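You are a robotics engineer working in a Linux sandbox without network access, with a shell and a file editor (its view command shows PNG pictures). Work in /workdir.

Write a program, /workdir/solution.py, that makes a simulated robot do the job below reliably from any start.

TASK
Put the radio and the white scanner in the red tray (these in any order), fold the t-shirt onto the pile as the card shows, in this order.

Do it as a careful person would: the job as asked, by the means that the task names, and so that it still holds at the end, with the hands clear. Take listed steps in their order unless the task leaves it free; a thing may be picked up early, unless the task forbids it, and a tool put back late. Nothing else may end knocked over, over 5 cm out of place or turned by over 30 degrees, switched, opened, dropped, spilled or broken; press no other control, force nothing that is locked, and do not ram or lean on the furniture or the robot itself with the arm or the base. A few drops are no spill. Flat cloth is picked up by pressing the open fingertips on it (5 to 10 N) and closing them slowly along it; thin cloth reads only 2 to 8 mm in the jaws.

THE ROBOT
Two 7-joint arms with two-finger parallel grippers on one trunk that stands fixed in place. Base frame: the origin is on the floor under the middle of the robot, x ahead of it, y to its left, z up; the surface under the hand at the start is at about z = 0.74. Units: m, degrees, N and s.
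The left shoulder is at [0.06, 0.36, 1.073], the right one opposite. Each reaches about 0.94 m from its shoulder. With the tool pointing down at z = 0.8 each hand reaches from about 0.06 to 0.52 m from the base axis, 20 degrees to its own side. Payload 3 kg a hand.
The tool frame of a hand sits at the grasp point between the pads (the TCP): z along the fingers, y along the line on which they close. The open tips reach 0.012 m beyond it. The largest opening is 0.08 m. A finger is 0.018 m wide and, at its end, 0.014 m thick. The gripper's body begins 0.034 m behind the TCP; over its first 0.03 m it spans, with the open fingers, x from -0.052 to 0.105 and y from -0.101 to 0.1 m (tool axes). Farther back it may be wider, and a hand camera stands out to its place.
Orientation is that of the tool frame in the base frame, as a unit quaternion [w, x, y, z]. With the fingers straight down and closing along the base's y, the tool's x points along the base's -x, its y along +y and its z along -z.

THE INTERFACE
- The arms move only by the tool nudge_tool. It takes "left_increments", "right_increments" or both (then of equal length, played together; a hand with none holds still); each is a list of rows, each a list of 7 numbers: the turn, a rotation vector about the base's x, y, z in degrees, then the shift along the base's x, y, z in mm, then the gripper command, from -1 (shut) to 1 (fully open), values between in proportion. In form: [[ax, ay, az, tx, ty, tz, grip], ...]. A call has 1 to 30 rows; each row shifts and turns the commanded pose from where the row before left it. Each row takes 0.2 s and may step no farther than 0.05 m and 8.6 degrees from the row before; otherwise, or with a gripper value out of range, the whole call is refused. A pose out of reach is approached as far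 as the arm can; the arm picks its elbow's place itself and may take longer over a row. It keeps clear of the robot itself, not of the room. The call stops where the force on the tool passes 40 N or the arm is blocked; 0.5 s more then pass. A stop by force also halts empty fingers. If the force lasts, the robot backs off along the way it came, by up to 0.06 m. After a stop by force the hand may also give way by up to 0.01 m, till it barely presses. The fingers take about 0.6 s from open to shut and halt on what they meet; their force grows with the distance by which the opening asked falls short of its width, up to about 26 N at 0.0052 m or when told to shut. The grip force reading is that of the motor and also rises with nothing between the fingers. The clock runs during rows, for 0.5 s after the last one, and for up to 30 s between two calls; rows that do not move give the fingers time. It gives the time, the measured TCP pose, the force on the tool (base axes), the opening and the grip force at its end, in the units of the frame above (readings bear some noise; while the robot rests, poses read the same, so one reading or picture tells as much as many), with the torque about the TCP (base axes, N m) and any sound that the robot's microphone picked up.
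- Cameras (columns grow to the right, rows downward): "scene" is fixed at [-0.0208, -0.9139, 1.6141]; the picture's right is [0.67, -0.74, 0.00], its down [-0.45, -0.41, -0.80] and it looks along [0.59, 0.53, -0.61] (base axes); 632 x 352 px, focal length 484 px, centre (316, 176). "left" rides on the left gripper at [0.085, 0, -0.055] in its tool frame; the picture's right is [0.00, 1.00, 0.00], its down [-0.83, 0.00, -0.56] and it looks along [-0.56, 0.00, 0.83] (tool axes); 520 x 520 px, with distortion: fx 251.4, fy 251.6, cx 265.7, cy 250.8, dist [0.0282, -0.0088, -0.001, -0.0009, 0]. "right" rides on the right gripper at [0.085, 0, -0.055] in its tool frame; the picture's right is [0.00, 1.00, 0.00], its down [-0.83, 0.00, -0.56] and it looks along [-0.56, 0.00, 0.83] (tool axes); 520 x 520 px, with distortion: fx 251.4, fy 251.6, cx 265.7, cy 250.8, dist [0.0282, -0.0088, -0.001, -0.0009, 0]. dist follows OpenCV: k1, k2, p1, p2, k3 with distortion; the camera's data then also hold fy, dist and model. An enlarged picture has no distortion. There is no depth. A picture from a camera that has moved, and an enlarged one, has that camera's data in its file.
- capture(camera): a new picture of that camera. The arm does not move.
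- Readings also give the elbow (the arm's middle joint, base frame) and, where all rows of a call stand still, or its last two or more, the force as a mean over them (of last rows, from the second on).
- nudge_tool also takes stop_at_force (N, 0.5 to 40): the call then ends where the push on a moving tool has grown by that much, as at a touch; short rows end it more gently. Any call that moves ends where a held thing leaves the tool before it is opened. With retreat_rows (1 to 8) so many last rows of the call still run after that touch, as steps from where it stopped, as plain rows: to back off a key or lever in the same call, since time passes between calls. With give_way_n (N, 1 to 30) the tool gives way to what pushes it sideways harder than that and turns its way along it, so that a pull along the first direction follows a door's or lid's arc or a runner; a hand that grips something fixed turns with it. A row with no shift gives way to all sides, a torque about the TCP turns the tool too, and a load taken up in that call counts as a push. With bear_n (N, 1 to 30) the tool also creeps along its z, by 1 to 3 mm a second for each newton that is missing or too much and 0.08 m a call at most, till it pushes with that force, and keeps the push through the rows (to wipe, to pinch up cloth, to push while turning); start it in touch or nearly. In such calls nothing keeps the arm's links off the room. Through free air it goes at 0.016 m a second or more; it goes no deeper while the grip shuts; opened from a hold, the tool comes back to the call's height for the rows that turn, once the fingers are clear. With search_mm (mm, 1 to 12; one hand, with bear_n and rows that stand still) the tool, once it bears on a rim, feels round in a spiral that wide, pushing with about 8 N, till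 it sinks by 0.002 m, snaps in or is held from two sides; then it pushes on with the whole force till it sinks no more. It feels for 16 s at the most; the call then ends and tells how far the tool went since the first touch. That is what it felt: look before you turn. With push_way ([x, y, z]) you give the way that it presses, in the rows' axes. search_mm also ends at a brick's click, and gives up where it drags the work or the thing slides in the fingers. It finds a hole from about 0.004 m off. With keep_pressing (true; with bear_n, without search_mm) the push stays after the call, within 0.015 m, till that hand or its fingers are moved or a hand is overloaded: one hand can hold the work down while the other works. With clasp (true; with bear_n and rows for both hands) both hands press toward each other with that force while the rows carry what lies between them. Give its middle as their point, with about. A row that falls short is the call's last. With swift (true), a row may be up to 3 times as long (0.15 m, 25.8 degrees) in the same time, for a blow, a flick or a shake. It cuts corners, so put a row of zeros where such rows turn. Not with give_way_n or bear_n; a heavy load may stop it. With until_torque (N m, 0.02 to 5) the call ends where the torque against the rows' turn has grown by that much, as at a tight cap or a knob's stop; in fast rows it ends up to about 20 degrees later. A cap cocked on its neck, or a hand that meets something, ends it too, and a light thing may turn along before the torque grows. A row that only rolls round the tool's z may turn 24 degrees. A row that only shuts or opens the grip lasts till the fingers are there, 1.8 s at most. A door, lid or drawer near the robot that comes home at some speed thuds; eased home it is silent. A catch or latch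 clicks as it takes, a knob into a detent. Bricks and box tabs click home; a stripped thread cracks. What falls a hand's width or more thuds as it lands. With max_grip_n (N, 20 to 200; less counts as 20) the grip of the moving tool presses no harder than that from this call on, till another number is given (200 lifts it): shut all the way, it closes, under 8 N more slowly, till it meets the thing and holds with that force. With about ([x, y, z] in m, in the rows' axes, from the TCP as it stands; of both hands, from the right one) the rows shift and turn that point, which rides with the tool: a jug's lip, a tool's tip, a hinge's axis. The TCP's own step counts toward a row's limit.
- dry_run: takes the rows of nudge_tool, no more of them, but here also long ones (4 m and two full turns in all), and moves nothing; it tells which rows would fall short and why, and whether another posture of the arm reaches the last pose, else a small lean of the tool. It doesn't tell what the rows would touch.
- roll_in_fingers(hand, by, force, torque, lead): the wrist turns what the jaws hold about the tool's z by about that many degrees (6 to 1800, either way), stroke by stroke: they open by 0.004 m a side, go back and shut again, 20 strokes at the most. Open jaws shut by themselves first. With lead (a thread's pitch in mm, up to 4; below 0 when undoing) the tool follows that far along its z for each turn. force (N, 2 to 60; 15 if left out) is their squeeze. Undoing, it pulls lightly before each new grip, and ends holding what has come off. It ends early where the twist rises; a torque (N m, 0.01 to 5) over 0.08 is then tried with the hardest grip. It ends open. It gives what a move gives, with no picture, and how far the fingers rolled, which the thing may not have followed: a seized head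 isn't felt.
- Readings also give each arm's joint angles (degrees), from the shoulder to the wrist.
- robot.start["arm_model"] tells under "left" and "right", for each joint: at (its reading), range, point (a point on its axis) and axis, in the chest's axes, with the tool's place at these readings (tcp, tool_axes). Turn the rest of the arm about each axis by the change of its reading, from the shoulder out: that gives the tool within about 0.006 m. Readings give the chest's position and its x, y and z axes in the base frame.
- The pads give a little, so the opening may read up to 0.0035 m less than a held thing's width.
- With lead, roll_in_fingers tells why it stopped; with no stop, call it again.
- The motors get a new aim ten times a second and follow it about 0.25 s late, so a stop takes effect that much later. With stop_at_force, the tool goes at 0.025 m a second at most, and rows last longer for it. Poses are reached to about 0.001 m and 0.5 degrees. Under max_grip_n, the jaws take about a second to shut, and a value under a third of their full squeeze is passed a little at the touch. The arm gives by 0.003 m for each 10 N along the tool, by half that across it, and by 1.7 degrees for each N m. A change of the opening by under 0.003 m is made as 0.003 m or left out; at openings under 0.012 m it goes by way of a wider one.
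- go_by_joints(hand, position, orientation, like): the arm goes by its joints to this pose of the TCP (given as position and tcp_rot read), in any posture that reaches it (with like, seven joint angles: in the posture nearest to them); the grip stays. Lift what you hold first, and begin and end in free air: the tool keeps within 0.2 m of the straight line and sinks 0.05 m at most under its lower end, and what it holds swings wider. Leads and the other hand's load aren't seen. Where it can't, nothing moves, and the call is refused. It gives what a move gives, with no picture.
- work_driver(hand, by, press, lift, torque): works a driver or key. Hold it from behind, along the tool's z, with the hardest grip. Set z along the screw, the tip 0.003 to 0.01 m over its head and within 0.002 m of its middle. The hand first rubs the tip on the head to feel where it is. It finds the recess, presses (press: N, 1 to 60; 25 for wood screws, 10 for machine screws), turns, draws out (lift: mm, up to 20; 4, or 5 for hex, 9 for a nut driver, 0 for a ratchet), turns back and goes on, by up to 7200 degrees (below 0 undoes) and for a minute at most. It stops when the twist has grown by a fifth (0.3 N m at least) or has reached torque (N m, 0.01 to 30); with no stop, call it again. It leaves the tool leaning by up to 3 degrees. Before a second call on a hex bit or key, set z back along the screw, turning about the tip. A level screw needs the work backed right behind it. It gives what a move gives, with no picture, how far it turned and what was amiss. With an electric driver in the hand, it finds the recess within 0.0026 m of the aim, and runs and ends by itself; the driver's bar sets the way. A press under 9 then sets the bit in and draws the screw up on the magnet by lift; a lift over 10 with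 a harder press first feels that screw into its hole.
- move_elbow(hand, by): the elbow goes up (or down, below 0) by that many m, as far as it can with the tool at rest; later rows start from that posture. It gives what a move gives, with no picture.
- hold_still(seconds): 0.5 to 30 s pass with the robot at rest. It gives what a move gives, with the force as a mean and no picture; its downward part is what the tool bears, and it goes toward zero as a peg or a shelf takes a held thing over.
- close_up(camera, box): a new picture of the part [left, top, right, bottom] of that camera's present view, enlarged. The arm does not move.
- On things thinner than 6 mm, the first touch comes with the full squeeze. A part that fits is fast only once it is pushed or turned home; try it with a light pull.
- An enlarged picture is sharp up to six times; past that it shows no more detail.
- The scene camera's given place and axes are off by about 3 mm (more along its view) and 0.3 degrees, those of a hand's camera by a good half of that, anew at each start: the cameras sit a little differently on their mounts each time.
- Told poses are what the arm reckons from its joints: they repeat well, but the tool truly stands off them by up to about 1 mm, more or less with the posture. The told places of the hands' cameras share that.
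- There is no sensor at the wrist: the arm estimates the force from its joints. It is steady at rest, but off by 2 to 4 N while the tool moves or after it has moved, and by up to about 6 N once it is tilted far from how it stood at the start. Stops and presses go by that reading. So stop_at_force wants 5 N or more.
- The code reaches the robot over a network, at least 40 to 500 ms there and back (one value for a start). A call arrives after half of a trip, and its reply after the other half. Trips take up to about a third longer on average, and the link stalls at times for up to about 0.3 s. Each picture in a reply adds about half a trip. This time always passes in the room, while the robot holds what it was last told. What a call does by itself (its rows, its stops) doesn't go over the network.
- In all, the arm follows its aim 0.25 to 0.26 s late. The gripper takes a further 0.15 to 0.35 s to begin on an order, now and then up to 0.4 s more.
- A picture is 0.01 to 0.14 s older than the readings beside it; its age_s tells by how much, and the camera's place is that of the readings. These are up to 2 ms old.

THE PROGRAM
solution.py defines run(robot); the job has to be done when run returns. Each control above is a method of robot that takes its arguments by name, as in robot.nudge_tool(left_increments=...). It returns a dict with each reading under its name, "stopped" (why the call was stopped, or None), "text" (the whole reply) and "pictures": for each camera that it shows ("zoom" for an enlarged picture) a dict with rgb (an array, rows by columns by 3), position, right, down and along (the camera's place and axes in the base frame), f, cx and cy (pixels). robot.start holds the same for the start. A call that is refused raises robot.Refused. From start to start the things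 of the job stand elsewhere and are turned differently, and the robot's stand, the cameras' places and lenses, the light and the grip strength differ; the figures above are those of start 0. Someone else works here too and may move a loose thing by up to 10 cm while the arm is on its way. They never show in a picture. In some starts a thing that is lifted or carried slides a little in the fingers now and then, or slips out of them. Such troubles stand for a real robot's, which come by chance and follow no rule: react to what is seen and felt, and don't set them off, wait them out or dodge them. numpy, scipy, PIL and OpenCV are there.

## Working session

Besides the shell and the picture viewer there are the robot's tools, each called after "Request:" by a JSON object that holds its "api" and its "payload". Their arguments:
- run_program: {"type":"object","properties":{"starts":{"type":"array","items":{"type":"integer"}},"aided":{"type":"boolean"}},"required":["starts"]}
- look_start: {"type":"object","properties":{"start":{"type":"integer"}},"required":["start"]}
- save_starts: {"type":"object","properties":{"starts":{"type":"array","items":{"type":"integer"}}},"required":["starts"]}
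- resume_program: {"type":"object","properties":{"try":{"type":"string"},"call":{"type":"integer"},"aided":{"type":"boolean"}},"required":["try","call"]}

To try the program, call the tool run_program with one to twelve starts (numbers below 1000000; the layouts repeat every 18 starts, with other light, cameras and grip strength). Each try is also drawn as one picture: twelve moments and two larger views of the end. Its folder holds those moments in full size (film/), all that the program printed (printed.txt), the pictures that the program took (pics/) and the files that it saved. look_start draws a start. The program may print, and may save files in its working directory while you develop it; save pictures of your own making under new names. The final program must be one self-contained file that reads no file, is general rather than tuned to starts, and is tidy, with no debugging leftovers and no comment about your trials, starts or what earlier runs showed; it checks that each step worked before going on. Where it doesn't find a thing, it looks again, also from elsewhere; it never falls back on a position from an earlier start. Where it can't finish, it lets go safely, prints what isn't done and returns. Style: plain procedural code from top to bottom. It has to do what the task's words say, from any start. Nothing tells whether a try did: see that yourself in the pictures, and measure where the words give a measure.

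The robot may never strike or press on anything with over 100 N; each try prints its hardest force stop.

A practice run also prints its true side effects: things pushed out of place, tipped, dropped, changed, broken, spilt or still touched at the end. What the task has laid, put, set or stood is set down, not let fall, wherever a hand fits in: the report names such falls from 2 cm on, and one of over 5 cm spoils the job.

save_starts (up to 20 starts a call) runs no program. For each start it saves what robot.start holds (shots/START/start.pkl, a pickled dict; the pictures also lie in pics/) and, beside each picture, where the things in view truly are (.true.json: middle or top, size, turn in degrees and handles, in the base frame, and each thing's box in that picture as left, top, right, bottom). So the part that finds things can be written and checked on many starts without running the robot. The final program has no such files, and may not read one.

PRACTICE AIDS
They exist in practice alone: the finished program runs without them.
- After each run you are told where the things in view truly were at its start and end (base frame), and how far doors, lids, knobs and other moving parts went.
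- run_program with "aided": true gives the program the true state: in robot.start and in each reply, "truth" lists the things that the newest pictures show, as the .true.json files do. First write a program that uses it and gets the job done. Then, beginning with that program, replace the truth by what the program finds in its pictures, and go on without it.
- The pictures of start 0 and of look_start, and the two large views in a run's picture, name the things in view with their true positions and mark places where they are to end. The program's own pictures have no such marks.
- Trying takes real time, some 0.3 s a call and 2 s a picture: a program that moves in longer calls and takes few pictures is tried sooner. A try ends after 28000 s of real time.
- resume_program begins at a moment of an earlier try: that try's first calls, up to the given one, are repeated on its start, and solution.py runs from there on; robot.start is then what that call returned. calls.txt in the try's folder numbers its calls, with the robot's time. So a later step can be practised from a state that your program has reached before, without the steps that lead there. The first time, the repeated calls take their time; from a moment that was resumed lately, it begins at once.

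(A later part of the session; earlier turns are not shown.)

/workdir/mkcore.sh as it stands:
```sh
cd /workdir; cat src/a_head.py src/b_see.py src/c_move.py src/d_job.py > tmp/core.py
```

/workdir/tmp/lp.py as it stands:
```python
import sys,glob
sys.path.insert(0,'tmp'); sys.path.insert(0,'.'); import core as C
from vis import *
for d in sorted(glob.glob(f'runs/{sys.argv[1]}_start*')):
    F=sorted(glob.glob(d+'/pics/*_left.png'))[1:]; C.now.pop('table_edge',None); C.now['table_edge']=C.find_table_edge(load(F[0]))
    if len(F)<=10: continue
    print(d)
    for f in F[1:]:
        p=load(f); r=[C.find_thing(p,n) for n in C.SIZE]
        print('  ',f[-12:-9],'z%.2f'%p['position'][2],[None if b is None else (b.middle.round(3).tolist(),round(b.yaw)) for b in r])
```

```bash
cd /workdir && sed -n 330,886p solution.py
```

```text
def poses_between(start, goal, stride):
    """The rows of a straight move; each is a dict with a pose for every hand."""
    count = max(max(length(goal[h].at - start[h].at) / stride,
                    np.degrees((goal[h].turn * start[h].turn.inv()).magnitude()) / 8) for h in goal)
    return [{h: Pose(start[h].at + (goal[h].at - start[h].at) * share,
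                     blend(start[h].turn, goal[h].turn, share),
                     start[h].opening + (goal[h].opening - start[h].opening) * share) for h in goal}
            for share in np.linspace(0, 1, max(int(np.ceil(count)), 1) + 1)[1:]]


def play(rows, **options):
    for hand in rows[0]:
        poses = [present_pose(hand)] + [row[hand] for row in rows]
        options[hand + "_increments"] = [
            [*(b.turn * a.turn.inv()).as_rotvec(degrees=True).tolist(),
             *(1000 * (b.at - a.at)).tolist(), float(np.clip(2 * b.opening / OPEN - 1, -1, 1))]
            for a, b in zip(poses, poses[1:])]
        now["opening"][hand] = poses[-1].opening
    now["readings"] = now["robot"].nudge_tool(**options)


def move(left=None, right=None, stride=0.045, **options):
    """Take the hands through their waypoints together, passing over any that is out of reach.

    Tells whether they got to the last one without being stopped."""
    paths = {hand: path for hand, path in (("left", left), ("right", right)) if path}
    goals = [{hand: present_pose(hand) for hand in paths}]
    for waypoints in zip(*paths.values()):
        goals.append({hand: Pose(*(old if new is None else new
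                                   for old, new in zip(goals[-1][hand], waypoint)))
                      for hand, waypoint in zip(paths, waypoints)})
    goals, arrived = goals[1:], False
    while goals:
        rows, goal_of_row = [{hand: present_pose(hand) for hand in paths}], []
        for number, goal in enumerate(goals):
            leg = poses_between(rows[-1], goal, stride)
            if number and len(goal_of_row) + len(leg) > 30:
                break
            rows += leg
            goal_of_row += [number] * len(leg)
        play(rows[1:], **options)
        if now["readings"]["stopped"]:
            return False
        misses = [max(length(position(hand) - row[hand].at) for hand in row) for row in rows[1:]]
        arrived = misses[-1] < 0.009
        goals = goals[goal_of_row[-1 if arrived else np.argmin(misses)] + 1:]
    return arrived


def set_fingers(hands, opening):
    """Open or shut the fingers where they are, going on if a call is cut short."""
    for _ in range(3):
        if move(**{hand: [Pose(opening=opening)] for hand in hands}):
            break


def go(hand, pose):
    """Through free air to a pose, ending in a posture that leaves all joints room."""
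    try:
        now["readings"] = now["robot"].go_by_joints(
            hand=hand, position=pose.at.tolist(), like=EASY_POSTURE,
            orientation=np.roll(pose.turn.as_quat(), 1).tolist())
    except now["robot"].Refused:
        move(**{hand: [pose]})


def capture(hand):
    return now["robot"].capture(camera=hand)["pictures"][hand]


def look(hand, target):
    """A picture from high above with the target near its middle, the other hand out of view."""
    other = "left" if hand == "right" else "right"
    if length(position(other)[:2] - ASIDE[other]) > 0.02:
        go(other, to(ASIDE[other], 1.15, facing()))
    wanted = np.add(target, [0.04, 0])
    out = wanted - SHOULDER[hand]
    at = SHOULDER[hand] + out * min(1, 0.58 / length(out))
    go(hand, to(at, 1.28, facing(0, 15 - bearing([0.6, wanted[0] - at[0]]), 180)))
    return capture(hand)


def search(hand, target, find, what):
    """Look at the target, and then from other places, till find has a result."""
    for shift in ([0, 0], [0.07, -0.07], [-0.07, 0.07], [0.12, 0.12], [-0.05, -0.15]):
        found = find(look(hand, np.add(target, shift)))
        if found is not None:
            return found
    raise Failed(f"I cannot find {what}")


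def pinch(z, opening, thickness=0.0015, **holds):
    """Press the open fingertips on the cloth and close them along it, each hand at its hold.

    A hand that is stopped, or catches less than that thickness, tries again a little deeper."""
    hands = list(holds)
    for deeper in (0, 0.001, 0.002):
        if deeper:
            set_fingers(holds, opening)
            move(**{hand: [by(hand, [0, 0], 0.03)] for hand in holds})
        if not move(**{hand: [to(xy, z + 0.05, turn, opening), to(xy, z + 0.007)]
                       for hand, (xy, turn) in holds.items()}):
            continue
        move(stride=0.004, **{hand: [to(xy, z - deeper)] for hand, (xy, _) in holds.items()})
        set_fingers(holds, 0)
        holds = {hand: hold for hand, hold in holds.items() if not holds_cloth(hand, thickness)}
        if not holds:
            break
    return all(holds_cloth(hand) for hand in hands)


def release(away, opening=0.03, rise=0.005, hands=("left", "right")):
    """Open the fingers, draw them off the cloth's edge and lift them clear."""
    set_fingers(hands, opening)
    move(stride=0.03, **{hand: [by(hand, away, rise), by(hand, away, 0.06),
                                by(hand, away + SHOULDER[hand] / 8, 0.13, opening=OPEN)]
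                         for hand in hands})


def let_go():
    """Lower whatever the hands hold onto what is under it, open them and lift them."""
    for hand in SHOULDER:
        if now["opening"][hand] == 0:
            upright = facing(bearing(rotation(hand).apply([0, 1, 0])) - 90)
            move(stop_at_force=8, **{hand: [Pose(turn=upright), to(position(hand), TABLE + 0.025)]})
    for hand in SHOULDER:
        move(**{hand: [Pose(opening=OPEN)]})
        move(**{hand: [to(position(hand), max(position(hand)[2], 0.95))]})


def require(worked, problem):
    if not worked:
        raise Failed(problem)


# ---------------------------------------------------------------- the radio and the scanner

def look_at_tray(name):
    """The tray, the named thing, and the other one if it is in view."""
    def find(picture):
        things = {each: find_thing(picture, each) for each in SIZE}
        tray, thing = find_tray(picture), things.pop(name)
        return (tray, thing, *things.values()) if tray and thing else None

    return search("left", [now["table_edge"] + 0.26, 0.2], find, f"the {name} and the tray")


def lies_in(tray, thing, name, margin):
    """Whether all four corners of the thing are so far inside the tray's outline."""
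    along, across = heading(thing.yaw) * SIZE[name][0], heading(thing.yaw + 90) * SIZE[name][1]
    corners = [thing.middle + a * along + b * across for a in (-0.5, 0.5) for b in (-0.5, 0.5)]
    return contains(tray, np.array(corners), -margin).all()


def holds_thing():
    return now["opening"]["left"] == 0 and now["readings"]["left_opening"] > 0.015


def rim_between_fingers(tray, thing, opening):
    jaws = contains(thing._replace(length=0.03, width=opening + 0.03), GRID)
    return (jaws & contains(tray, GRID, 0.002) & ~contains(tray, GRID, -0.008)).any()


def sweep_off_wall(thing, tray):
    """Run the shut fingertips along the outside of the tray, to push the thing away from it."""
    offset = thing.middle - tray.middle
    gap, yaw = max((offset @ heading(tray.yaw + side) - size / 2, tray.yaw + side)
                   for side, size in zip((0, 90, 180, 270), (tray.length, tray.width) * 2))
    out, along = heading(yaw), heading(yaw + 90) * np.copysign(1, offset @ heading(yaw + 90))
    start = thing.middle + (0.015 - gap) * out - 0.078 * along
    move(left=[by("left", [0, 0], 0.02), to(start, TABLE + 0.065, facing(nearest_turn(yaw, -60)))])
    if move(left=[to(start, TABLE + 0.019)], stop_at_force=8):
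        move(left=[to(start + 0.09 * along + 0.012 * out, TABLE + 0.019)], stop_at_force=12)
    move(left=[to(position("left") - np.append(0.005 * along, 0), TABLE + 0.065)])


def look_closer(name, thing, tray):
    """Where the thing is now. One that may lean on the tray would be misjudged from close by."""
    if contains(tray, thing.middle, 0.045):
        return thing
    return find_thing(capture("left"), name) or thing


def pick_up(name, thing, tray):
    """Grip the thing, unless a last look from just above shows that it has been moved.

    Where the rim is in the way the fingers stay above it, and so catch what leans on it."""
    yaw, opening = nearest_turn(thing.yaw, -60), SIZE[name][1] + 0.024
    go("left", to(thing.middle, 0.9, facing(yaw)))
    thing = look_closer(name, thing, tray)
    move(left=[to(thing.middle, TABLE + 0.085, facing(nearest_turn(thing.yaw, yaw)))])
    seen = look_closer(name, thing, tray)
    if not contains(thing._replace(length=0.06, width=0.024), seen.middle):
        return False
    at_rim = rim_between_fingers(tray, thing, opening)
    z = TRAY_RIM + 0.015 if at_rim else TABLE + 0.017
    if not move(left=[Pose(opening=opening), to(thing.middle, z)], stop_at_force=8):
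        move(left=[by("left", [0, 0], 0.003)])
    move(left=[Pose(opening=0)])
    if at_rim and not holds_thing() and not contains(tray, thing.middle):
        sweep_off_wall(thing, tray)
    return holds_thing()


def stow(name):
    """Set one thing down in a free half of the tray, carrying it low in case it slips."""
    misses = 0
    for tries_left in range(10, -1, -1):
        tray, thing, other = look_at_tray(name)
        if lies_in(tray, thing, name, max(0.009 - 0.006 * misses, -0.005)):
            return tray
        require(tries_left, f"the {name} does not get into the tray")
        if other and contains(tray, other.middle):
            side = (tray.middle - other.middle) @ heading(tray.yaw)
        else:
            side = (thing.middle - tray.middle) @ heading(tray.yaw)
        place = tray.middle + heading(tray.yaw) * np.copysign(0.057, side)
        across = nearest_turn(tray.yaw + 90, -90)
        out = np.clip((thing.middle - place) @ heading(across), -0.135, 0.135) * heading(across)
        misses += 1  # what the fingers miss above the rim lies flat, and may stay by the wall
        if pick_up(name, thing, tray):
            misses = 0
            z = position("left")[2] + 0.043  # it crosses the rim end first, away from the corners
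            move(left=[to(position("left"), z), to(place + out, z, facing(across)), to(place, z)])
            move(left=[Pose()])
        if holds_thing():
            move(left=[to(position("left"), TABLE + 0.021)], stop_at_force=8)
        move(left=[Pose(opening=max(now["readings"]["left_opening"], SIZE[name][1] + 0.014))])
        move(left=[to(position("left"), 0.83), to(position("left"), 0.92, opening=OPEN)])


# ---------------------------------------------------------------- the t-shirt

def look_at_shirt(target, pile, z=TABLE + 0.003):
    """The cells that the shirt covers."""
    patch = search("right", target, lambda picture: find_shirt(picture, pile, z), "the t-shirt")
    return GRID[patch]


def lean_to_reach(hand, xy):
    """How far the fingertips have to lean outward to get to a spot on the table."""
    return np.interp(length(xy - SHOULDER[hand]), [0.77, 0.84, 0.87], [0, 20, 35])


def unmoved(hand, patch, spot):
    """Whether the cloth around a spot, as the hand sees it now, still lies as in the patch."""
    view, shown = top_view(capture(hand), TABLE + 0.003)
    near = shown & (np.linalg.norm(GRID - spot, axis=-1) < 0.06)
    return not near.any() or np.mean(is_blue(view)[near] != patch[near]) < 0.15


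def fold_over(start, goal, turn, last_turn, last_z=TABLE + 0.028, angles=(45, 80, 110, 140, 165)):
    """Waypoints that carry an edge of the cloth over in a flattened half circle."""
    middle, radius = (start + goal) / 2, length(goal - start) / 2
    return [to(middle + (start - middle) * heading(angle)[0],
               TABLE + 0.017 + 0.85 * radius * heading(angle)[1] + 0.008 * angle / 180,
               blend(turn, last_turn, angle / 180))
            for angle in angles] + [to(goal, last_z, last_turn)]


def take_sleeve_and_hem(pile):
    """The right hand takes the leftmost sleeve, the left hand the nearest corner of the hem.

    Returns how much lower than usual the sleeve had to be taken to be within reach."""
    def find(picture):
        patch = find_shirt(picture, pile)
        corners = [None] if patch is None else [corner(patch, 90), corner(patch, 180)]
        return (patch, *corners) if all(corners) else None

    for _ in range(4):
        patch, sleeve, hem = search("right", [now["table_edge"] + 0.3, -0.2], find,
                                    "the t-shirt's sleeve and hem")
        hold = sleeve.tip + 0.015 * sleeve.ahead + 0.104 * sleeve.behind
        lower = max(0, length(hold - SHOULDER["right"]) - 0.868)
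        hold += lower * sleeve.ahead
        yaw = bearing(sleeve.behind) + 58
        turn = facing(yaw, lean_to_reach("right", hold), yaw)
        move(right=[to(hold - 0.06 * heading(yaw), 0.92, turn)])
        if not unmoved("right", patch, hold):
            continue
        if pinch(TABLE + 0.0135, 0.05, right=(hold, turn)):
            break
        let_go()
    require(holds_cloth("right"), "the sleeve cannot be pinched")

    hold = hem.tip + 0.016 * hem.ahead + 0.03 * hem.behind
    turn = facing(min(bearing(hem.behind), bearing(hold - SHOULDER["left"]) + 100))
    move(right=[by("right", [0, 0], 0.08), to(sleeve.tip - [0.05, 0.44], 1.04, facing(-60))],
         left=[to([0.45, 0.35], 1.05), to(hold + [0, 0.26], 0.92, turn, 0.05)])
    require(pinch(TABLE + 0.0135, 0.05, left=(hold, turn)), "the hem cannot be pinched")
    return lower


def spread_and_fold_far_side(hem_y, width, lower):
    """Let the shirt hang out, draw it flat across the table and fold the held side back.

    Like the next two folds, it returns roughly where the shirt's middle then lies."""
    hang_x = max(0.255, now["table_edge"] - 0.02)
    middle_x = max(0.345, now["table_edge"] + 0.06) + BODY_WIDTH / 2
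    hem = np.array([middle_x + HEM_HOLD_OUT, hem_y - 0.03])
    sleeve = np.array([middle_x + SLEEVE_HOLD_OUT - 0.5 * lower,
                       hem[1] - HOLDS_APART + 0.85 * lower])
    higher = sleeve[0] - hem[0]
    move(left=[by("left", [0, 0.02], 0.1), to([hang_x + 0.14, hem[1] - 0.12], 1.1, facing(-45)),
               to([hang_x, hem[1]], 1.4, facing(-90)), to([hang_x, hem[1]], 1.28)],
         right=[by("right", [0, 0], 0.03), to([hang_x + 0.27, sleeve[1] - 0.05], 1.25),
                to([hang_x + 0.03, sleeve[1]], 1.4 + higher, facing(-90)),
                to([hang_x + 0.03, sleeve[1]], 1.28 + higher)])
    require(holds_cloth("left") and holds_cloth("right"), "the t-shirt slipped out")

    paths = {}
    for hand, hold, short in (("left", hem, 0.01 - 2 * TAPER), ("right", sleeve, 0.013)):
        turn = facing(-90, np.interp(length(hold - SHOULDER[hand]), [0.85, 0.93], [30, 58]), 0)
        goal = np.array([2 * middle_x + width - hold[0] + short, hold[1]])
        paths[hand] = [to(hold - [0.24, 0], 1.0), to(hold - [0.025, 0], 0.85, turn),
                       *fold_over(hold, goal, turn, facing(-90, 20, 0), angles=(80, 110, 140, 165))]
    require(move(stride=0.035, **paths), "the t-shirt cannot be laid out")
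    release([-0.02, 0])
    return np.array([middle_x, hem_y - SHIRT_LENGTH / 2])


def fold_near_side(middle, width, pile):
    """Fold the near side and its sleeve in, first drawing the shirt nearer if it lies far."""
    points = look_at_shirt(middle - [0.09, -0.02], pile)
    far = edge(points, 0, 0.1)
    yaw = far.outward
    ahead, up = heading(yaw), heading(yaw - 90)
    lower_part = end_part(end_part(points, yaw + 90, 0.25), yaw + 180, 0.2)
    side, hem = edge(lower_part, yaw + 180), edge(lower_part, yaw + 90)
    hem_hold = meet(side, hem, 0.017, 0.03)
    require(abs(far.offset - hem_hold @ ahead - (BODY_WIDTH + width) / 2) < 0.07,
            "the t-shirt does not lie flat")
    sleeve_x = far.offset - width - 0.135
    shoulder = np.interp(sleeve_x, *outline_side(points, yaw - 90))
    sleeve_hold = sleeve_x * ahead + (shoulder - 0.022) * up

    turn = facing(yaw - 90)
    move(left=[to(hem_hold + [0.05, 0], 0.9, turn, 0.05)],
         right=[to(sleeve_hold + [0.05, 0], 0.9, turn, 0.05)])
    require(pinch(TABLE + 0.0135, 0.05, left=(hem_hold, turn), right=(sleeve_hold, turn)),
            "the near side cannot be pinched")

    far_x = (far.offset - middle[1] * ahead[1]) / ahead[0]
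    nearer = far_x - FOLD_MAX_X if far_x > FOLD_MAX_X + 0.015 else 0
    paths = {}
    for hand, hold, short, z in (("left", hem_hold, -4 * TAPER, 0.028),
                                 ("right", sleeve_hold, 0.018, 0.032)):
        goal = hold + (2 * (far.offset - width - hold @ ahead) - short - nearer) * ahead
        start = hold - nearer * ahead
        paths[hand] = [to(hold, TABLE + 0.022), to(start, TABLE + 0.022)] if nearer else []
        paths[hand] += fold_over(start, goal, turn, facing(yaw - 90, 20, 180), TABLE + z)
    require(move(stride=0.03, **paths), "the near side cannot be folded over")
    release([0.02, 0])
    return np.array([far_x - nearer - width / 2, middle[1]])


def sides_of(points):
    """The near and far edges of the folded shirt and the direction across it."""
    near, far = edge(points, 180), edge(points, 0)
    return near, far, (near.outward - 180 + far.outward) / 2


def fold_hem_up(middle, fold_y, pile):
    """Draw the shirt along by its hem till the fold will come at fold_y, then lay the hem back."""
    points = look_at_shirt(middle, pile, TABLE + 0.005)
    near, far, yaw = sides_of(points)
    require(abs(near.offset + far.offset - pile.width) < 0.04, "the sides are not folded in well")
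    lower_part = end_part(points, yaw + 90, 0.15)
    hem = edge(lower_part, yaw + 90)
    far_hold, near_hold = (meet(edge(lower_part, yaw + side), hem, 0.016, 0.025)
                           for side in (0, 180))
    ahead, down = heading(yaw), heading(yaw + 90)

    # The slight lean keeps the outer fingertip on the table, to get under all the layers.
    far_turn, near_turn = facing(yaw - 180, 4, yaw - 90), facing(yaw, 4, yaw - 90)
    move(left=[to(far_hold + [-0.13, 0.11], 1.0, facing(-90), 0.064), to(far_hold, 0.88, far_turn)],
         right=[to(near_hold - [0, 0.34], 1.0, near_turn, 0.064), to(near_hold - [0, 0.25], 0.92)])
    require(pinch(TABLE + 0.015, 0.064, 0.0035, left=(far_hold, far_turn)),
            "the hem cannot be pinched")

    # The left hand leans out of the right one's way, high enough to clear what is in the tray.
    move(left=[to(far_hold, 0.785), to(far_hold - 0.003 * ahead, 0.8, facing(yaw - 180, 35, -90))],
         right=[Pose(), to(near_hold - [0, 0.02], 0.83)])
    require(pinch(TABLE + 0.015, 0.064, 0.0035, right=(near_hold, near_turn)),
            "the hem cannot be pinched")

    flap = SHIRT_LENGTH - pile.length - 0.025  # from the holds to the fold
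    to_fold = fold_y - (far_hold + near_hold)[1] / 2
    paths = {}
    for hand, hold, short, turn, last_turn in (
            ("left", far_hold, 0.028, None, facing(yaw - 180, 25, -80)),
            ("right", near_hold, 0.018, facing(yaw, 30, 90), facing(yaw, 35, 60))):
        drawn = hold + down * (to_fold + flap - 0.102)
        goal = hold + down * (to_fold - flap + short) - 0.014 * ahead
        paths[hand] = [to(hold, 0.84, turn), to((hold + drawn) / 2, 0.98), to(drawn, 1.03),
                       to(drawn - 0.2 * down, 1.04), to(goal + 0.2 * down, 0.97),
                       to(goal + 0.06 * down, 0.86, last_turn), to(goal, 0.785)]
    require(move(stride=0.033, **paths), "the hem cannot be folded up")
    set_fingers(paths, 0.03)
    move(stride=0.03, right=[by("right", -0.025 * down, 0.005), by("right", -0.05 * down, 0.05),
                             by("right", [-0.03, -0.15], 0.15, opening=OPEN)])
    release(-0.025 * down, hands=["left"])
    return np.array([middle[0], fold_y - pile.length / 2])


def slide_pile(pile, goal, lean=0):
    """Push the pile sideways with both fingertips; leaning, they reach under the shirt on top."""
    way = np.sign(goal.middle[1] - pile.middle[1])

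    def beside(box, gap, z):
        toward = box.yaw + 90 * way
        xy = box.middle - heading(toward) * (pile.width / 2 + 0.014 + gap)
        return to(xy, z, facing(box.yaw + 90, lean or -lean_to_reach("right", xy), toward), OPEN)

    z = TABLE + (0.0165 if lean else 0.019)
    move(right=[beside(pile, 0.022, 0.95), beside(pile, 0.022, 0.8)])
    require(move(right=[beside(pile, 0.022, z)], stop_at_force=12),
            "there is no room beside the pile")
    for _ in range(6):
        arrived = move(right=[beside(goal, 0, z)], stop_at_force=20)
        move(right=[to(position("right")[:2] - [0, 0.02 * way], z)])
        if arrived:
            break
    move(right=[by("right", [0, -0.03 * way], 0.18)])
    require(arrived, "the pile does not slide")


def place_beside(points, home):
    """Where the pile can be pushed to, next to the shirt, for the left hand to reach over it."""
    for nearer in np.arange(0, 0.2, 0.01):
        y = points[:, 1].min() - 0.025 - home.width / 2 - 0.3 * nearer
        yaw = bearing([y - home.middle[1], nearer])
        place = home._replace(middle=np.array([home.middle[0] - nearer, y]), yaw=yaw)
        far_end = place.middle + heading(yaw) * (home.length / 2 + 0.02)
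        if length(far_end + heading(yaw + 90) * 0.12 - SHOULDER["left"]) < 0.905:
            break
    return place


def turn_over_onto(pile, points):
    """Lift the folded shirt by its fold and lay it on the pile face up, collar end first."""
    near, far, yaw = sides_of(points)
    fold = edge(points, yaw + 90)
    near_hold, far_hold = (meet(side, fold, 0.018, 0.023) for side in (near, far))
    far_turn = facing(yaw, lean_to_reach("right", far_hold) + 3, yaw)
    move(left=[to(near_hold, 0.9, facing(yaw), 0.05)],
         right=[to(far_hold - [0.02, 0.28], 1.0, far_turn, 0.05)])
    require(pinch(TABLE + 0.018, 0.05, 0.0045, left=(near_hold, facing(yaw))),
            "the fold cannot be pinched")
    move(left=[to(near_hold, 0.785), to(near_hold + [0.002, 0], 0.795, facing(yaw, 28, yaw - 60))],
         right=[Pose(), to(far_hold, 0.84)])
    require(pinch(TABLE + 0.018, 0.05, 0.0045, right=(far_hold, far_turn)),
            "the fold cannot be pinched")

    # While it hangs the hands come closer: bowed, the shirt keeps its layers together.
    start, half = (near_hold + far_hold) / 2, length(far_hold - near_hold) / 2 + 0.003
    up, ahead = heading(yaw - 90), heading(pile.yaw)
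    front = pile.middle - ahead * (pile.length / 2 - 0.006)
    lifted, hanging = start + 0.26 * up, front + (pile.length + 0.014) * ahead
    inward = np.interp(front[0], [0.25, 0.32], [35, 0])
    paths = {"left": [], "right": []}
    for xy, z, turned, closer, left_lean, right_lean in (
            (start + 0.02 * up, 0.85, 0, 0, (30, -75), (20, 60)),
            (start + 0.12 * up, 1.02, 0, 0.5, (30, -75), (20, 60)),
            (lifted, 1.17, 0, 1, (30, -75), (20, 60)),
            ((lifted + hanging) / 2, 1.17, 0.5, 1, (42, -60), (22, 70)),
            (hanging, 1.15, 1, 1, (55, -45), (25, 70)),
            (front + 0.27 * ahead, 1.05, 1, 1, (45, -50), (25, 70)),
            (front + 0.13 * ahead, 0.94, 1, 0.5, (30, -65), (22, 80)),
            (front + 0.065 * ahead, 0.85, 1, 0, (22, -90 - inward), (18, 90 + inward)),
            (front + 0.033 * ahead, 0.808, 1, 0, (22, -90 - inward), (18, 90 + inward))):
        across = yaw + turned * (pile.yaw - 90 - yaw)
        out = (half - closer * 0.02) * heading(across)
        paths["left"].append(to(xy - out, z, facing(across, *left_lean)))
        paths["right"].append(to(xy + out, z, facing(across, *right_lean)))
    move(stride=0.036, **{hand: path[:5] for hand, path in paths.items()})
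    require(holds_cloth("left") and holds_cloth("right"), "the t-shirt slipped out")
    require(move(stride=0.025, **{hand: path[5:] for hand, path in paths.items()}),
            "the t-shirt cannot be laid on the pile")
    release(-0.05 * ahead, 0.04, 0.01)


def look_at_pile(pile):
    """The cells that the pile and the shirt on it cover."""
    patch = search("right", pile.middle, lambda picture: find_on_pile(picture, pile), "the pile")
    return GRID[patch]


def side_bulge(points, pile, outward):
    """How far something stands out from one side of the pile, which way, and where it ends."""
    along, out = outline_side(points - pile.middle, outward)
    most, way = np.argmax(out), heading(outward)
    return (out[most] - min(np.median(out), pile.width / 2 + 0.008), way,
            pile.middle + along[most] * heading(outward + 90) + out[most] * way)


def tuck_in(pile):
    """Push in what sticks out at the sides; tell whether the shirt then lies neatly on the pile."""
    for tries_left in range(3, -1, -1):
        points = look_at_pile(pile)
        bulge, way, tip = max((side_bulge(points, pile, pile.yaw + side) for side in (90, -90)),
                              key=lambda found: found[0])
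        if not (0.012 < bulge < 0.06 and tries_left):
            return bulge < 0.015 and contains(pile, points, 0.035).all()

        # Down beside the bulge, in to the pile's rim, up a little and in over the rim.
        rim = tip - way * ((tip - pile.middle) @ way - pile.width / 2)
        move(right=[to(tip + 0.024 * way, 0.9, facing(pile.yaw + 90), 0.02),
                    to(tip + 0.024 * way, PILE_TOP + 0.005)])
        move(stride=0.012, right=[to(rim + 0.019 * way, PILE_TOP + 0.005),
                                  to(rim + 0.016 * way, PILE_TOP + 0.015),
                                  to(tip - (bulge + 0.007) * way, PILE_TOP + 0.015),
                                  to(rim + 0.04 * way, PILE_TOP + 0.017)])
        move(right=[by("right", 0.01 * way, 0.12, opening=OPEN)])


def fold_shirt(tray):
    """The four steps of the card, done in the room between the tray and the pile."""
    home = search("right", [now["table_edge"] + 0.24, -0.63], find_pile, "the pile")
    tray_y = tray.middle[1] - tray.width / 2
    room = tray_y - (home.middle[1] + home.width / 2)
    width = home.width - 0.004

    lower = take_sleeve_and_hem(home)
    middle = spread_and_fold_far_side(tray_y - np.clip(room - 0.66, 0.03, 0.045), width, lower)
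    middle = fold_near_side(middle, width, home)
    middle = fold_hem_up(middle, min(FOLD_MAX_Y, tray_y - 0.035), home)
    points = look_at_shirt(middle, home, TABLE + 0.01)

    home = search("right", home.middle, find_pile, "the pile")
    pile = place_beside(points, home)
    slide_pile(home, pile)
    try:
        shirt_y = points[:, 1].min() - 0.012
        pile = search("right", pile.middle, lambda picture: find_pile(picture, shirt_y), "the pile")
        turn_over_onto(pile, points)
        neat = tuck_in(pile)
    finally:
        let_go()
        slide_pile(pile, home, 24)
    require(contains(home, look_at_pile(home), 0.05).all(), "the pile is not back at its place")
    require(neat, "the t-shirt does not lie neatly on the pile")


def run(robot):
    now.update(robot=robot, readings=robot.start, opening={"left": OPEN, "right": OPEN})
    to_do = ["the radio in the tray", "the scanner in the tray", "the t-shirt folded on its pile"]
    try:
        now["table_edge"] = search("left", [0.5, 0.2], find_table_edge, "the table's edge")
        for name in SIZE:
            stow(name)
            to_do.pop(0)
        tray = stow("radio")  # only looks, unless the scanner has pushed the radio out of place
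        fold_shirt(tray)
    except Exception as problem:  # whatever went wrong, the hands must end empty and clear
        let_go()
        print(f"Not done: {', '.join(to_do)} ({problem}).")
```

Request:
{"api": "run_program", "payload": {"starts": [1406,1407,1408,1409,1410,1411,1412,1413,1414,1415,1416,1417]}}

```text
start 1406: the program ran to its end; ended at 288 s after 119 calls; force stops 0; side effects: none; picture: runs/048_start1406/film.png
truly, at the start (base frame, m): radio middle [0.3, 0.021, 0.753], turned -95.0 degrees; red tray top [0.47, 0.22, 0.744], turned -90.0 degrees; white scanner middle [0.396, -0.018, 0.751], turned -47.0 degrees; blue t-shirt middle [0.565, -0.345, 0.762], its own corners (two of the hem, then the upper outer ends) [[0.54, -0.424, 0.743], [0.345, -0.327, 0.742], [0.668, -0.06, 0.748], [0.495, -0.494, 0.741]], the middle of its top edge [0.772, -0.357, 0.742], 37% lying open; red tray middle [0.47, 0.22, 0.755], turned -90.0 degrees
truly, at the end (base frame, m): radio middle [0.413, 0.214, 0.757], turned -90.0 degrees; red tray top [0.47, 0.22, 0.744], turned -90.0 degrees; white scanner middle [0.527, 0.221, 0.755], turned -90.0 degrees; blue t-shirt middle [0.423, -0.748, 0.795], its own corners (two of the hem, then the upper outer ends) [[0.548, -0.691, 0.781], [0.55, -0.826, 0.783], [0.5, -0.818, 0.807], [0.491, -0.682, 0.8]], the middle of its top edge [0.601, -0.738, 0.781], 28% lying open

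start 1407: the program ran to its end; ended at 312 s after 121 calls; force stops 0; side effects: none; picture: runs/048_start1407/film.png
truly, at the start (base frame, m): radio middle [0.556, -0.043, 0.753], turned -142.0 degrees; red tray top [0.67, 0.27, 0.744], turned -90.0 degrees; white scanner middle [0.706, 0.06, 0.751], turned -19.0 degrees; blue t-shirt middle [0.7, -0.306, 0.762], its own corners (two of the hem, then the upper outer ends) [[0.667, -0.382, 0.743], [0.484, -0.265, 0.742], [0.834, -0.034, 0.748], [0.615, -0.447, 0.741]], the middle of its top edge [0.905, -0.34, 0.742], 37% lying open; red tray middle [0.67, 0.27, 0.755], turned -90.0 degrees
truly, at the end (base frame, m): radio middle [0.615, 0.268, 0.757], turned -90.0 degrees; red tray top [0.67, 0.27, 0.744], turned -90.0 degrees; white scanner middle [0.73, 0.275, 0.755], turned -91.0 degrees; blue t-shirt middle [0.637, -0.679, 0.795], its own corners (two of the hem, then the upper outer ends) [[0.749, -0.608, 0.781], [0.795, -0.738, 0.785], [0.732, -0.726, 0.791], [0.711, -0.608, 0.798]], the middle of its top edge [0.813, -0.658, 0.781], 27% lying open

start 1408: the program ran to its end; ended at 280 s after 119 calls; force stops 0; side effects: none; picture: runs/048_start1408/film.png
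truly, at the start (base frame, m): radio middle [0.388, 0.159, 0.753], turned 179.0 degrees; red tray top [0.47, 0.42, 0.744], turned -90.0 degrees; white scanner middle [0.627, 0.248, 0.751], turned -118.0 degrees; blue t-shirt middle [0.581, -0.14, 0.762], its own corners (two of the hem, then the upper outer ends) [[0.558, -0.22, 0.743], [0.36, -0.129, 0.742], [0.675, 0.148, 0.748], [0.516, -0.291, 0.741]], the middle of its top edge [0.788, -0.146, 0.742], 37% lying open; red tray middle [0.47, 0.42, 0.755], turned -90.0 degrees
truly, at the end (base frame, m): radio middle [0.412, 0.42, 0.757], turned 90.0 degrees; red tray top [0.47, 0.42, 0.744], turned -90.0 degrees; white scanner middle [0.527, 0.422, 0.755], turned -91.0 degrees; blue t-shirt middle [0.413, -0.516, 0.794], its own corners (two of the hem, then the upper outer ends) [[0.54, -0.472, 0.781], [0.559, -0.587, 0.786], [0.501, -0.596, 0.808], [0.5, -0.451, 0.795]], the middle of its top edge [0.589, -0.518, 0.781], 27% lying open; red tray middle [0.47, 0.42, 0.755], turned -90.0 degrees

start 1409: the program ran to its end; ended at 293 s after 119 calls; force stops 0; side effects: none; picture: runs/048_start1409/film.png
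truly, at the start (base frame, m): radio middle [0.477, 0.062, 0.753], turned -87.0 degrees; red tray top [0.52, 0.27, 0.744], turned -90.0 degrees; white scanner middle [0.673, 0.105, 0.751], turned 18.0 degrees; blue t-shirt middle [0.612, -0.291, 0.762], its own corners (two of the hem, then the upper outer ends) [[0.585, -0.37, 0.743], [0.392, -0.266, 0.742], [0.724, -0.009, 0.748], [0.537, -0.438, 0.741]], the middle of its top edge [0.818, -0.31, 0.742], 37% lying open; red tray middle [0.52, 0.27, 0.755], turned -90.0 degrees
truly, at the end (base frame, m): radio middle [0.463, 0.264, 0.757], turned -88.0 degrees; red tray top [0.52, 0.27, 0.744], turned -90.0 degrees; white scanner middle [0.575, 0.27, 0.755], turned -91.0 degrees; blue t-shirt middle [0.511, -0.718, 0.795], its own corners (two of the hem, then the upper outer ends) [[0.637, -0.65, 0.782], [0.671, -0.791, 0.787], [0.596, -0.811, 0.808], [0.565, -0.641, 0.802]], the middle of its top edge [0.686, -0.717, 0.781], 27% lying open; red tray middle [0.52, 0.27, 0.755], turned -90.0 degrees

start 1410: the program ran to its end; ended at 311 s after 139 calls; force stops 0; side effects: none; picture: runs/048_start1410/film.png
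truly, at the start (base frame, m): radio middle [0.431, 0.11, 0.753], turned 81.0 degrees; red tray top [0.47, 0.37, 0.744], turned -90.0 degrees; white scanner middle [0.606, 0.232, 0.751], turned 73.0 degrees; blue t-shirt middle [0.487, -0.194, 0.762], its own corners (two of the hem, then the upper outer ends) [[0.457, -0.272, 0.743], [0.268, -0.163, 0.742], [0.608, 0.084, 0.748], [0.408, -0.338, 0.741]], the middle of its top edge [0.693, -0.219, 0.742], 37% lying open; red tray middle [0.47, 0.37, 0.755], turned -90.0 degrees
truly, at the end (base frame, m): radio middle [0.41, 0.369, 0.757], turned 91.0 degrees; red tray top [0.47, 0.37, 0.744], turned -90.0 degrees; white scanner middle [0.523, 0.373, 0.755], turned 90.0 degrees; blue t-shirt middle [0.419, -0.571, 0.796], its own corners (two of the hem, then the upper outer ends) [[0.551, -0.533, 0.786], [0.552, -0.642, 0.784], [0.509, -0.643, 0.796], [0.502, -0.49, 0.8]], the middle of its top edge [0.598, -0.566, 0.781], 27% lying open; red tray middle [0.47, 0.37, 0.755], turned -90.0 degrees

start 1411: the program ran to its end; ended at 285 s after 119 calls; force stops 0; side effects: none; picture: runs/048_start1411/film.png
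truly, at the start (base frame, m): radio middle [0.361, 0.122, 0.753], turned -20.0 degrees; red tray top [0.52, 0.37, 0.744], turned -90.0 degrees; white scanner middle [0.706, 0.235, 0.751], turned 152.0 degrees; blue t-shirt middle [0.585, -0.193, 0.762], its own corners (two of the hem, then the upper outer ends) [[0.547, -0.267, 0.742], [0.372, -0.136, 0.742], [0.738, 0.069, 0.748], [0.49, -0.327, 0.741]], the middle of its top edge [0.787, -0.242, 0.742], 37% lying open; red tray middle [0.52, 0.37, 0.755], turned -90.0 degrees
truly, at the end (base frame, m): radio middle [0.463, 0.368, 0.757], turned -88.0 degrees; red tray top [0.52, 0.37, 0.744], turned -90.0 degrees; white scanner middle [0.577, 0.371, 0.755], turned 91.0 degrees; blue t-shirt middle [0.5, -0.561, 0.794], its own corners (two of the hem, then the upper outer ends) [[0.626, -0.548, 0.794], [0.628, -0.676, 0.785], [0.587, -0.624, 0.79], [0.565, -0.488, 0.797]], the middle of its top edge [0.678, -0.563, 0.781], 27% lying open; red tray middle [0.52, 0.37, 0.755], turned -90.0 degrees

start 1412: the program ran to its end; ended at 282 s after 119 calls; force stops 0; side effects: none; picture: runs/048_start1412/film.png
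truly, at the start (base frame, m): radio middle [0.546, 0.135, 0.753], turned -3.0 degrees; red tray top [0.52, 0.42, 0.744], turned -90.0 degrees; white scanner middle [0.587, 0.245, 0.751], turned -35.0 degrees; blue t-shirt middle [0.549, -0.141, 0.762], its own corners (two of the hem, then the upper outer ends) [[0.512, -0.215, 0.743], [0.335, -0.088, 0.742], [0.697, 0.123, 0.748], [0.456, -0.277, 0.741]], the middle of its top edge [0.751, -0.187, 0.742], 37% lying open; red tray middle [0.52, 0.42, 0.755], turned -90.0 degrees
truly, at the end (base frame, m): radio middle [0.574, 0.416, 0.757], turned -90.0 degrees; red tray top [0.52, 0.42, 0.744], turned -90.0 degrees; white scanner middle [0.462, 0.42, 0.755], turned -90.0 degrees; blue t-shirt middle [0.503, -0.564, 0.795], its own corners (two of the hem, then the upper outer ends) [[0.644, -0.496, 0.784], [0.65, -0.648, 0.783], [0.603, -0.626, 0.794], [0.573, -0.481, 0.796]], the middle of its top edge [0.686, -0.558, 0.781], 28% lying open; red tray middle [0.52, 0.42, 0.755], turned -90.0 degrees

start 1413: the program ran to its end; ended at 272 s after 119 calls; force stops 0; side effects: none; picture: runs/048_start1413/film.png
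truly, at the start (base frame, m): radio middle [0.328, 0.083, 0.753], turned 75.0 degrees; red tray top [0.47, 0.37, 0.744], turned -90.0 degrees; white scanner middle [0.434, 0.077, 0.751], turned 115.0 degrees; blue t-shirt middle [0.489, -0.215, 0.762], its own corners (two of the hem, then the upper outer ends) [[0.457, -0.292, 0.743], [0.272, -0.177, 0.742], [0.618, 0.06, 0.748], [0.406, -0.357, 0.741]], the middle of its top edge [0.694, -0.246, 0.742], 37% lying open; red tray middle [0.47, 0.37, 0.755], turned -90.0 degrees
truly, at the end (base frame, m): radio middle [0.412, 0.367, 0.757], turned 89.0 degrees; red tray top [0.47, 0.37, 0.744], turned -90.0 degrees; white scanner middle [0.526, 0.368, 0.755], turned 90.0 degrees; blue t-shirt middle [0.431, -0.631, 0.795], its own corners (two of the hem, then the upper outer ends) [[0.537, -0.598, 0.793], [0.571, -0.697, 0.783], [0.524, -0.693, 0.796], [0.496, -0.552, 0.808]], the middle of its top edge [0.606, -0.6, 0.781], 27% lying open; red tray middle [0.47, 0.37, 0.755], turned -90.0 degrees

start 1414: the program ran to its end; ended at 281 s after 124 calls; force stops 0; side effects: none; picture: runs/048_start1414/film.png
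truly, at the start (base frame, m): radio middle [0.434, 0.099, 0.753], turned -116.0 degrees; red tray top [0.52, 0.37, 0.744], turned -90.0 degrees; white scanner middle [0.591, 0.206, 0.751], turned 76.0 degrees; blue t-shirt middle [0.547, -0.195, 0.762], its own corners (two of the hem, then the upper outer ends) [[0.516, -0.272, 0.743], [0.329, -0.161, 0.742], [0.671, 0.082, 0.748], [0.466, -0.339, 0.741]], the middle of its top edge [0.752, -0.222, 0.742], 37% lying open; red tray middle [0.52, 0.37, 0.755], turned -90.0 degrees; folded blue t-shirt middle [0.52, -0.539, 0.769], turned -96.0 degrees
truly, at the end (base frame, m): radio middle [0.461, 0.367, 0.757], turned -90.0 degrees; red tray top [0.52, 0.37, 0.744], turned -90.0 degrees; white scanner middle [0.576, 0.376, 0.755], turned 90.0 degrees; blue t-shirt middle [0.491, -0.533, 0.795], its own corners (two of the hem, then the upper outer ends) [[0.625, -0.503, 0.784], [0.638, -0.615, 0.786], [0.57, -0.614, 0.797], [0.574, -0.464, 0.796]], the middle of its top edge [0.655, -0.547, 0.781], 25% lying open; red tray middle [0.52, 0.37, 0.755], turned -90.0 degrees

start 1415: the program ran to its end; ended at 303 s after 133 calls; force stops 0; side effects: none; picture: runs/048_start1415/film.png
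truly, at the start (base frame, m): radio middle [0.303, 0.048, 0.753], turned 151.0 degrees; red tray top [0.47, 0.22, 0.744], turned -90.0 degrees; white scanner middle [0.507, -0.018, 0.751], turned 122.0 degrees; blue t-shirt middle [0.497, -0.335, 0.762], its own corners (two of the hem, then the upper outer ends) [[0.467, -0.412, 0.743], [0.279, -0.302, 0.742], [0.619, -0.057, 0.748], [0.417, -0.479, 0.741]], the middle of its top edge [0.703, -0.361, 0.742], 37% lying open; red tray middle [0.47, 0.22, 0.755], turned -90.0 degrees
truly, at the end (base frame, m): radio middle [0.414, 0.226, 0.757], turned 90.0 degrees; red tray top [0.47, 0.22, 0.744], turned -90.0 degrees; white scanner middle [0.53, 0.228, 0.755], turned 90.0 degrees; blue t-shirt middle [0.43, -0.771, 0.794], its own corners (two of the hem, then the upper outer ends) [[0.55, -0.704, 0.784], [0.571, -0.846, 0.781], [0.526, -0.842, 0.81], [0.502, -0.675, 0.795]], the middle of its top edge [0.609, -0.76, 0.781], 28% lying open

start 1416: the program ran to its end; ended at 299 s after 119 calls; force stops 0; side effects: none; picture: runs/048_start1416/film.png
truly, at the start (base frame, m): radio middle [0.434, 0.019, 0.753], turned 60.0 degrees; red tray top [0.47, 0.27, 0.744], turned -90.0 degrees; white scanner middle [0.603, 0.088, 0.751], turned -44.0 degrees; blue t-shirt middle [0.498, -0.302, 0.762], its own corners (two of the hem, then the upper outer ends) [[0.467, -0.379, 0.743], [0.28, -0.268, 0.742], [0.622, -0.025, 0.748], [0.417, -0.445, 0.741]], the middle of its top edge [0.703, -0.33, 0.742], 37% lying open; red tray middle [0.47, 0.27, 0.755], turned -90.0 degrees
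truly, at the end (base frame, m): radio middle [0.411, 0.267, 0.757], turned 90.0 degrees; red tray top [0.47, 0.27, 0.744], turned -90.0 degrees; white scanner middle [0.524, 0.267, 0.755], turned -90.0 degrees; blue t-shirt middle [0.452, -0.688, 0.792], its own corners (two of the hem, then the upper outer ends) [[0.595, -0.638, 0.789], [0.603, -0.772, 0.781], [0.549, -0.744, 0.794], [0.517, -0.598, 0.793]], the middle of its top edge [0.627, -0.662, 0.781], 29% lying open; red tray middle [0.47, 0.27, 0.755], turned -90.0 degrees

start 1417: the program ran to its end; ended at 266 s after 119 calls; force stops 0; side effects: none; picture: runs/048_start1417/film.png
truly, at the start (base frame, m): radio middle [0.402, 0.133, 0.753], turned -73.0 degrees; red tray top [0.57, 0.37, 0.744], turned -90.0 degrees; white scanner middle [0.737, 0.193, 0.751], turned -39.0 degrees; blue t-shirt middle [0.626, -0.174, 0.762], its own corners (two of the hem, then the upper outer ends) [[0.595, -0.251, 0.743], [0.409, -0.137, 0.742], [0.754, 0.101, 0.748], [0.544, -0.317, 0.741]], the middle of its top edge [0.831, -0.204, 0.742], 37% lying open; red tray middle [0.57, 0.37, 0.755], turned -90.0 degrees; folded blue t-shirt middle [0.563, -0.581, 0.769], turned -100.0 degrees; folded blue t-shirt middle [0.579, -0.579, 0.749], turned -103.0 degrees
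truly, at the end (base frame, m): radio middle [0.51, 0.364, 0.757], turned -90.0 degrees; red tray top [0.57, 0.37, 0.744], turned -90.0 degrees; white scanner middle [0.623, 0.369, 0.755], turned -90.0 degrees; blue t-shirt middle [0.514, -0.583, 0.796], its own corners (two of the hem, then the upper outer ends) [[0.64, -0.549, 0.781], [0.617, -0.656, 0.784], [0.572, -0.669, 0.807], [0.617, -0.514, 0.792]], the middle of its top edge [0.698, -0.626, 0.781], 28% lying open; red tray middle [0.57, 0.37, 0.755], turned -90.0 degrees
```

```bash
cd /workdir && sh mkcore.sh; python3 chk.py 048 tmp/fin.png; python3 tmp/lp.py 048; for d in runs/048_*; do echo $d $(cat $d/printed.txt); done; cat chk.py; cat tk.py
```

```text
1406 L2 over far/near/left/right [2, 7, 1, 2] tucks 0 pile back [0.0, -6.0]
1407 L3 over far/near/left/right [-1, 10, 4, 4] tucks 0 pile back [-6.0, -5.0]
1408 L4 over far/near/left/right [4, 4, 0, 3] tucks 0 pile back [1.0, -5.0]
1409 L5 over far/near/left/right [10, -3, 1, 5] tucks 0 pile back [9.0, -3.0]
1410 L6 over far/near/left/right [2, 4, -1, 6] tucks 1 pile back [-2.0, -4.0]
1411 L7 over far/near/left/right [7, 2, 3, 5] tucks 0 pile back [1.0, 1.0]
1412 L8 over far/near/left/right [13, -3, -1, 6] tucks 0 pile back [10.0, -2.0]
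1413 L9 over far/near/left/right [4, 10, 6, 6] tucks 0 pile back [7.0, -6.0]
1414 L10 over far/near/left/right [-7, 9, 8, 0] tucks 1 pile back [-12.0, 3.0]
1415 L11 over far/near/left/right [4, 10, 9, 8] tucks 0 pile back [8.0, 1.0]
1416 L12 over far/near/left/right [-1, 11, 19, 12] tucks 0 pile back [1.0, -0.0]
1417 L13 over far/near/left/right [8, 11, 6, 11] tucks 0 pile back [-27.0, -4.0]
runs/048_start1410
   006 z1.35 [([0.428, 0.106], 81), ([0.603, 0.229], 74)]
   008 z0.95 [([0.429, 0.11], 81), None]
   010 z0.88 [([0.429, 0.11], 82), None]
   022 z1.35 [([0.405, 0.363], -90), ([0.603, 0.229], 72)]
   024 z1.35 [([0.406, 0.364], -90), ([0.602, 0.229], 72)]
   026 z0.95 [None, ([0.602, 0.229], 73)]
   029 z0.88 [None, ([0.601, 0.225], 73)]
   037 z1.35 [([0.405, 0.366], -90), ([0.59, 0.168], 74)]
   039 z0.95 [None, ([0.589, 0.169], 74)]
   041 z0.88 [None, ([0.587, 0.165], 76)]
   053 z1.35 [([0.406, 0.361], -90), ([0.52, 0.374], -90)]
   055 z1.35 [([0.406, 0.36], -90), ([0.52, 0.374], -90)]
runs/048_start1415
   005 z1.36 [([0.309, 0.053], -31), ([0.508, -0.02], -57)]
   008 z0.95 [([0.308, 0.049], -30), ([0.516, -0.023], -56)]
   010 z0.88 [([0.31, 0.047], -31), None]
   020 z1.36 [([0.345, 0.068], -49), ([0.508, -0.02], -57)]
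   023 z0.95 [([0.344, 0.063], -51), None]
   025 z0.88 [([0.344, 0.061], -49), None]
   037 z1.35 [([0.414, 0.225], -90), ([0.508, -0.02], -58)]
   039 z1.35 [([0.414, 0.225], -90), ([0.508, -0.02], -58)]
   042 z0.95 [None, ([0.508, -0.022], -58)]
   044 z0.88 [None, ([0.511, -0.024], -58)]
   056 z1.35 [([0.414, 0.225], -90), ([0.531, 0.229], -90)]
   058 z1.35 [([0.414, 0.225], -90), ([0.531, 0.229], -90)]
runs/048_start1406
runs/048_start1407
runs/048_start1408
runs/048_start1409
runs/048_start1410
runs/048_start1411
runs/048_start1412
runs/048_start1413
runs/048_start1414
runs/048_start1415
runs/048_start1416
runs/048_start1417
import sys,glob
sys.path.insert(0,'tmp'); import core as C
from vis import *
# chk.py run out : shirt after the turn-over, in the frame of the bare pile (red), +25 mm (yellow)
run,out=sys.argv[1:3]; ims=[]; res=0.0011
for d in sorted(glob.glob(f'runs/{run}_start*'),key=lambda s:int(s.split('start')[-1])):
    k=int(d.split('start')[-1])
    C.now.pop('table_edge',None); C.now['table_edge']=e=C.find_table_edge(load(sorted(glob.glob(d+'/pics/*_left.png'))[1]))
    F=sorted(glob.glob(d+'/pics/*_right.png')); P=[p for p in map(load,F[-9:]) if p['position'][2]>1.1]
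    def area(p):
        v,s=C.top_view(p,0.76); return (C.is_blue(v)&s&(C.GRID[...,0]<e+0.62)&(C.GRID[...,0]>e-0.05)&(C.GRID[...,1]<0.2)).sum()*4e-6
    i=max(j for j,p in enumerate(P) if area(p)>0.14)
    P=[p for p in P]
    if i>=len(P)-2: print(k,'no turn-over'); continue
    pile=C.find_pile(P[i]) or C.find_pile(P[i],C.GRID[C.find_shirt(P[i-2],C.find_pile(P[i-1]),0.75)][:,1].min()-0.012); a,b=C.heading(pile.yaw),C.heading(pile.yaw+90)
    U,W=np.meshgrid(np.arange(.225,-.225,-res),np.arange(.2,-.2,-res),indexing='ij'); XY=pile.middle+U[...,None]*a+W[...,None]*b
    uv=project(P[-2],np.dstack([XY,np.full(U.shape,0.787)])).astype(np.float32)
    im=cv2.remap(P[-2]['rgb'][:,:,::-1],uv[...,0],uv[...,1],cv2.INTER_CUBIC).astype(np.float32)
    im=(im*150/np.median(im[190:230,100:260,0][im[190:230,100:260,2]<120])*1.15).clip(0,255).astype(np.uint8)
    px=lambda u,w:(int((.2-w)/res),int((.225-u)/res))
    for m,c in ((0,(0,0,255)),(0.025,(0,200,255))): cv2.rectangle(im,px(pile.length/2+m,pile.width/2+m),px(-pile.length/2-m,-pile.width/2-m),c,1)
    cv2.line(im,px(.225,0),px(.16,0),(0,0,255),1)
    pts=C.GRID[C.find_on_pile(P[-2],pile)]-pile.middle
    o=[(pts@v).max()-h for v,h in ((a,pile.length/2),(-a,pile.length/2),(b,pile.width/2),(-b,pile.width/2))]
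    home=C.find_pile(P[i-1]); end=C.find_pile(P[-1])
    print(k,'L%d'%(k%18),'over far/near/left/right',np.round(np.array(o)*1000).astype(int).tolist(),'tucks',len(P)-3-i,'pile back',None if not(home and end) else ((end.middle-home.middle)*1000).round().tolist())
    cv2.putText(im,'%d (L%d)'%(k,k%18),(30,im.shape[0]-4),0,0.5,(0,120,0),2); ims.append(im)
rows=[np.hstack(ims[i:i+4]) for i in range(0,len(ims),4)]
W=max(r.shape[1] for r in rows)
cv2.imwrite(out,np.vstack([np.pad(r,((0,0),(0,W-r.shape[1]),(0,0))) for r in rows]))
import sys,glob
sys.path.insert(0,'tmp'); import core as C
from vis import *
# tk.py out dirs : packet before turn-over / after turn-over / after tuck
ims=[]; res=0.0013
for d in sys.argv[2:]:
    d='runs/'+d
    C.now.pop('table_edge',None); C.now['table_edge']=e=C.find_table_edge(load(sorted(glob.glob(d+'/pics/*_left.png'))[1]))
    F=sorted(glob.glob(d+'/pics/*_right.png')); P=[p for p in map(load,F[-10:]) if p['position'][2]>1.1]
    def area(p):
        v,s=C.top_view(p,0.76); return (C.is_blue(v)&s&(C.GRID[...,0]<e+0.62)&(C.GRID[...,0]>e-0.05)&(C.GRID[...,1]<0.2)).sum()*4e-6
    i=max(j for j,p in enumerate(P) if area(p)>0.14); pile=C.find_pile(P[i]) or C.find_pile(P[i],C.GRID[C.find_shirt(P[i-2],C.find_pile(P[i-1]),0.75)][:,1].min()-0.012); col=[]
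    for p,mid,yaw,z in ((P[i-3],C.box_around(C.find_shirt(P[i-3],C.find_pile(P[i-1]))).middle+[0,-0.14],-90,0.745),(P[i-2],C.box_around(C.find_shirt(P[i-2],C.find_pile(P[i-1]))).middle,-90,0.75),(P[i+1],pile.middle,pile.yaw,.787)):
        a,b=C.heading(yaw),C.heading(yaw+90)
        U,W=np.meshgrid(np.arange(.205,-.205,-res),np.arange(.175,-.175,-res),indexing='ij'); XY=mid+U[...,None]*a+W[...,None]*b
        uv=project(p,np.dstack([XY,np.full(U.shape,z)])).astype(np.float32)
        im=cv2.remap(p['rgb'][:,:,::-1],uv[...,0],uv[...,1],cv2.INTER_CUBIC).astype(np.float32)
        col.append((im*185/np.median(im[200:260,80:200,0])).clip(0,255).astype(np.uint8))
    cv2.putText(col[0],d[5:],(5,14),0,0.5,(0,0,200),1); ims.append(np.vstack(col))
cv2.imwrite(sys.argv[1],np.hstack(ims))
```

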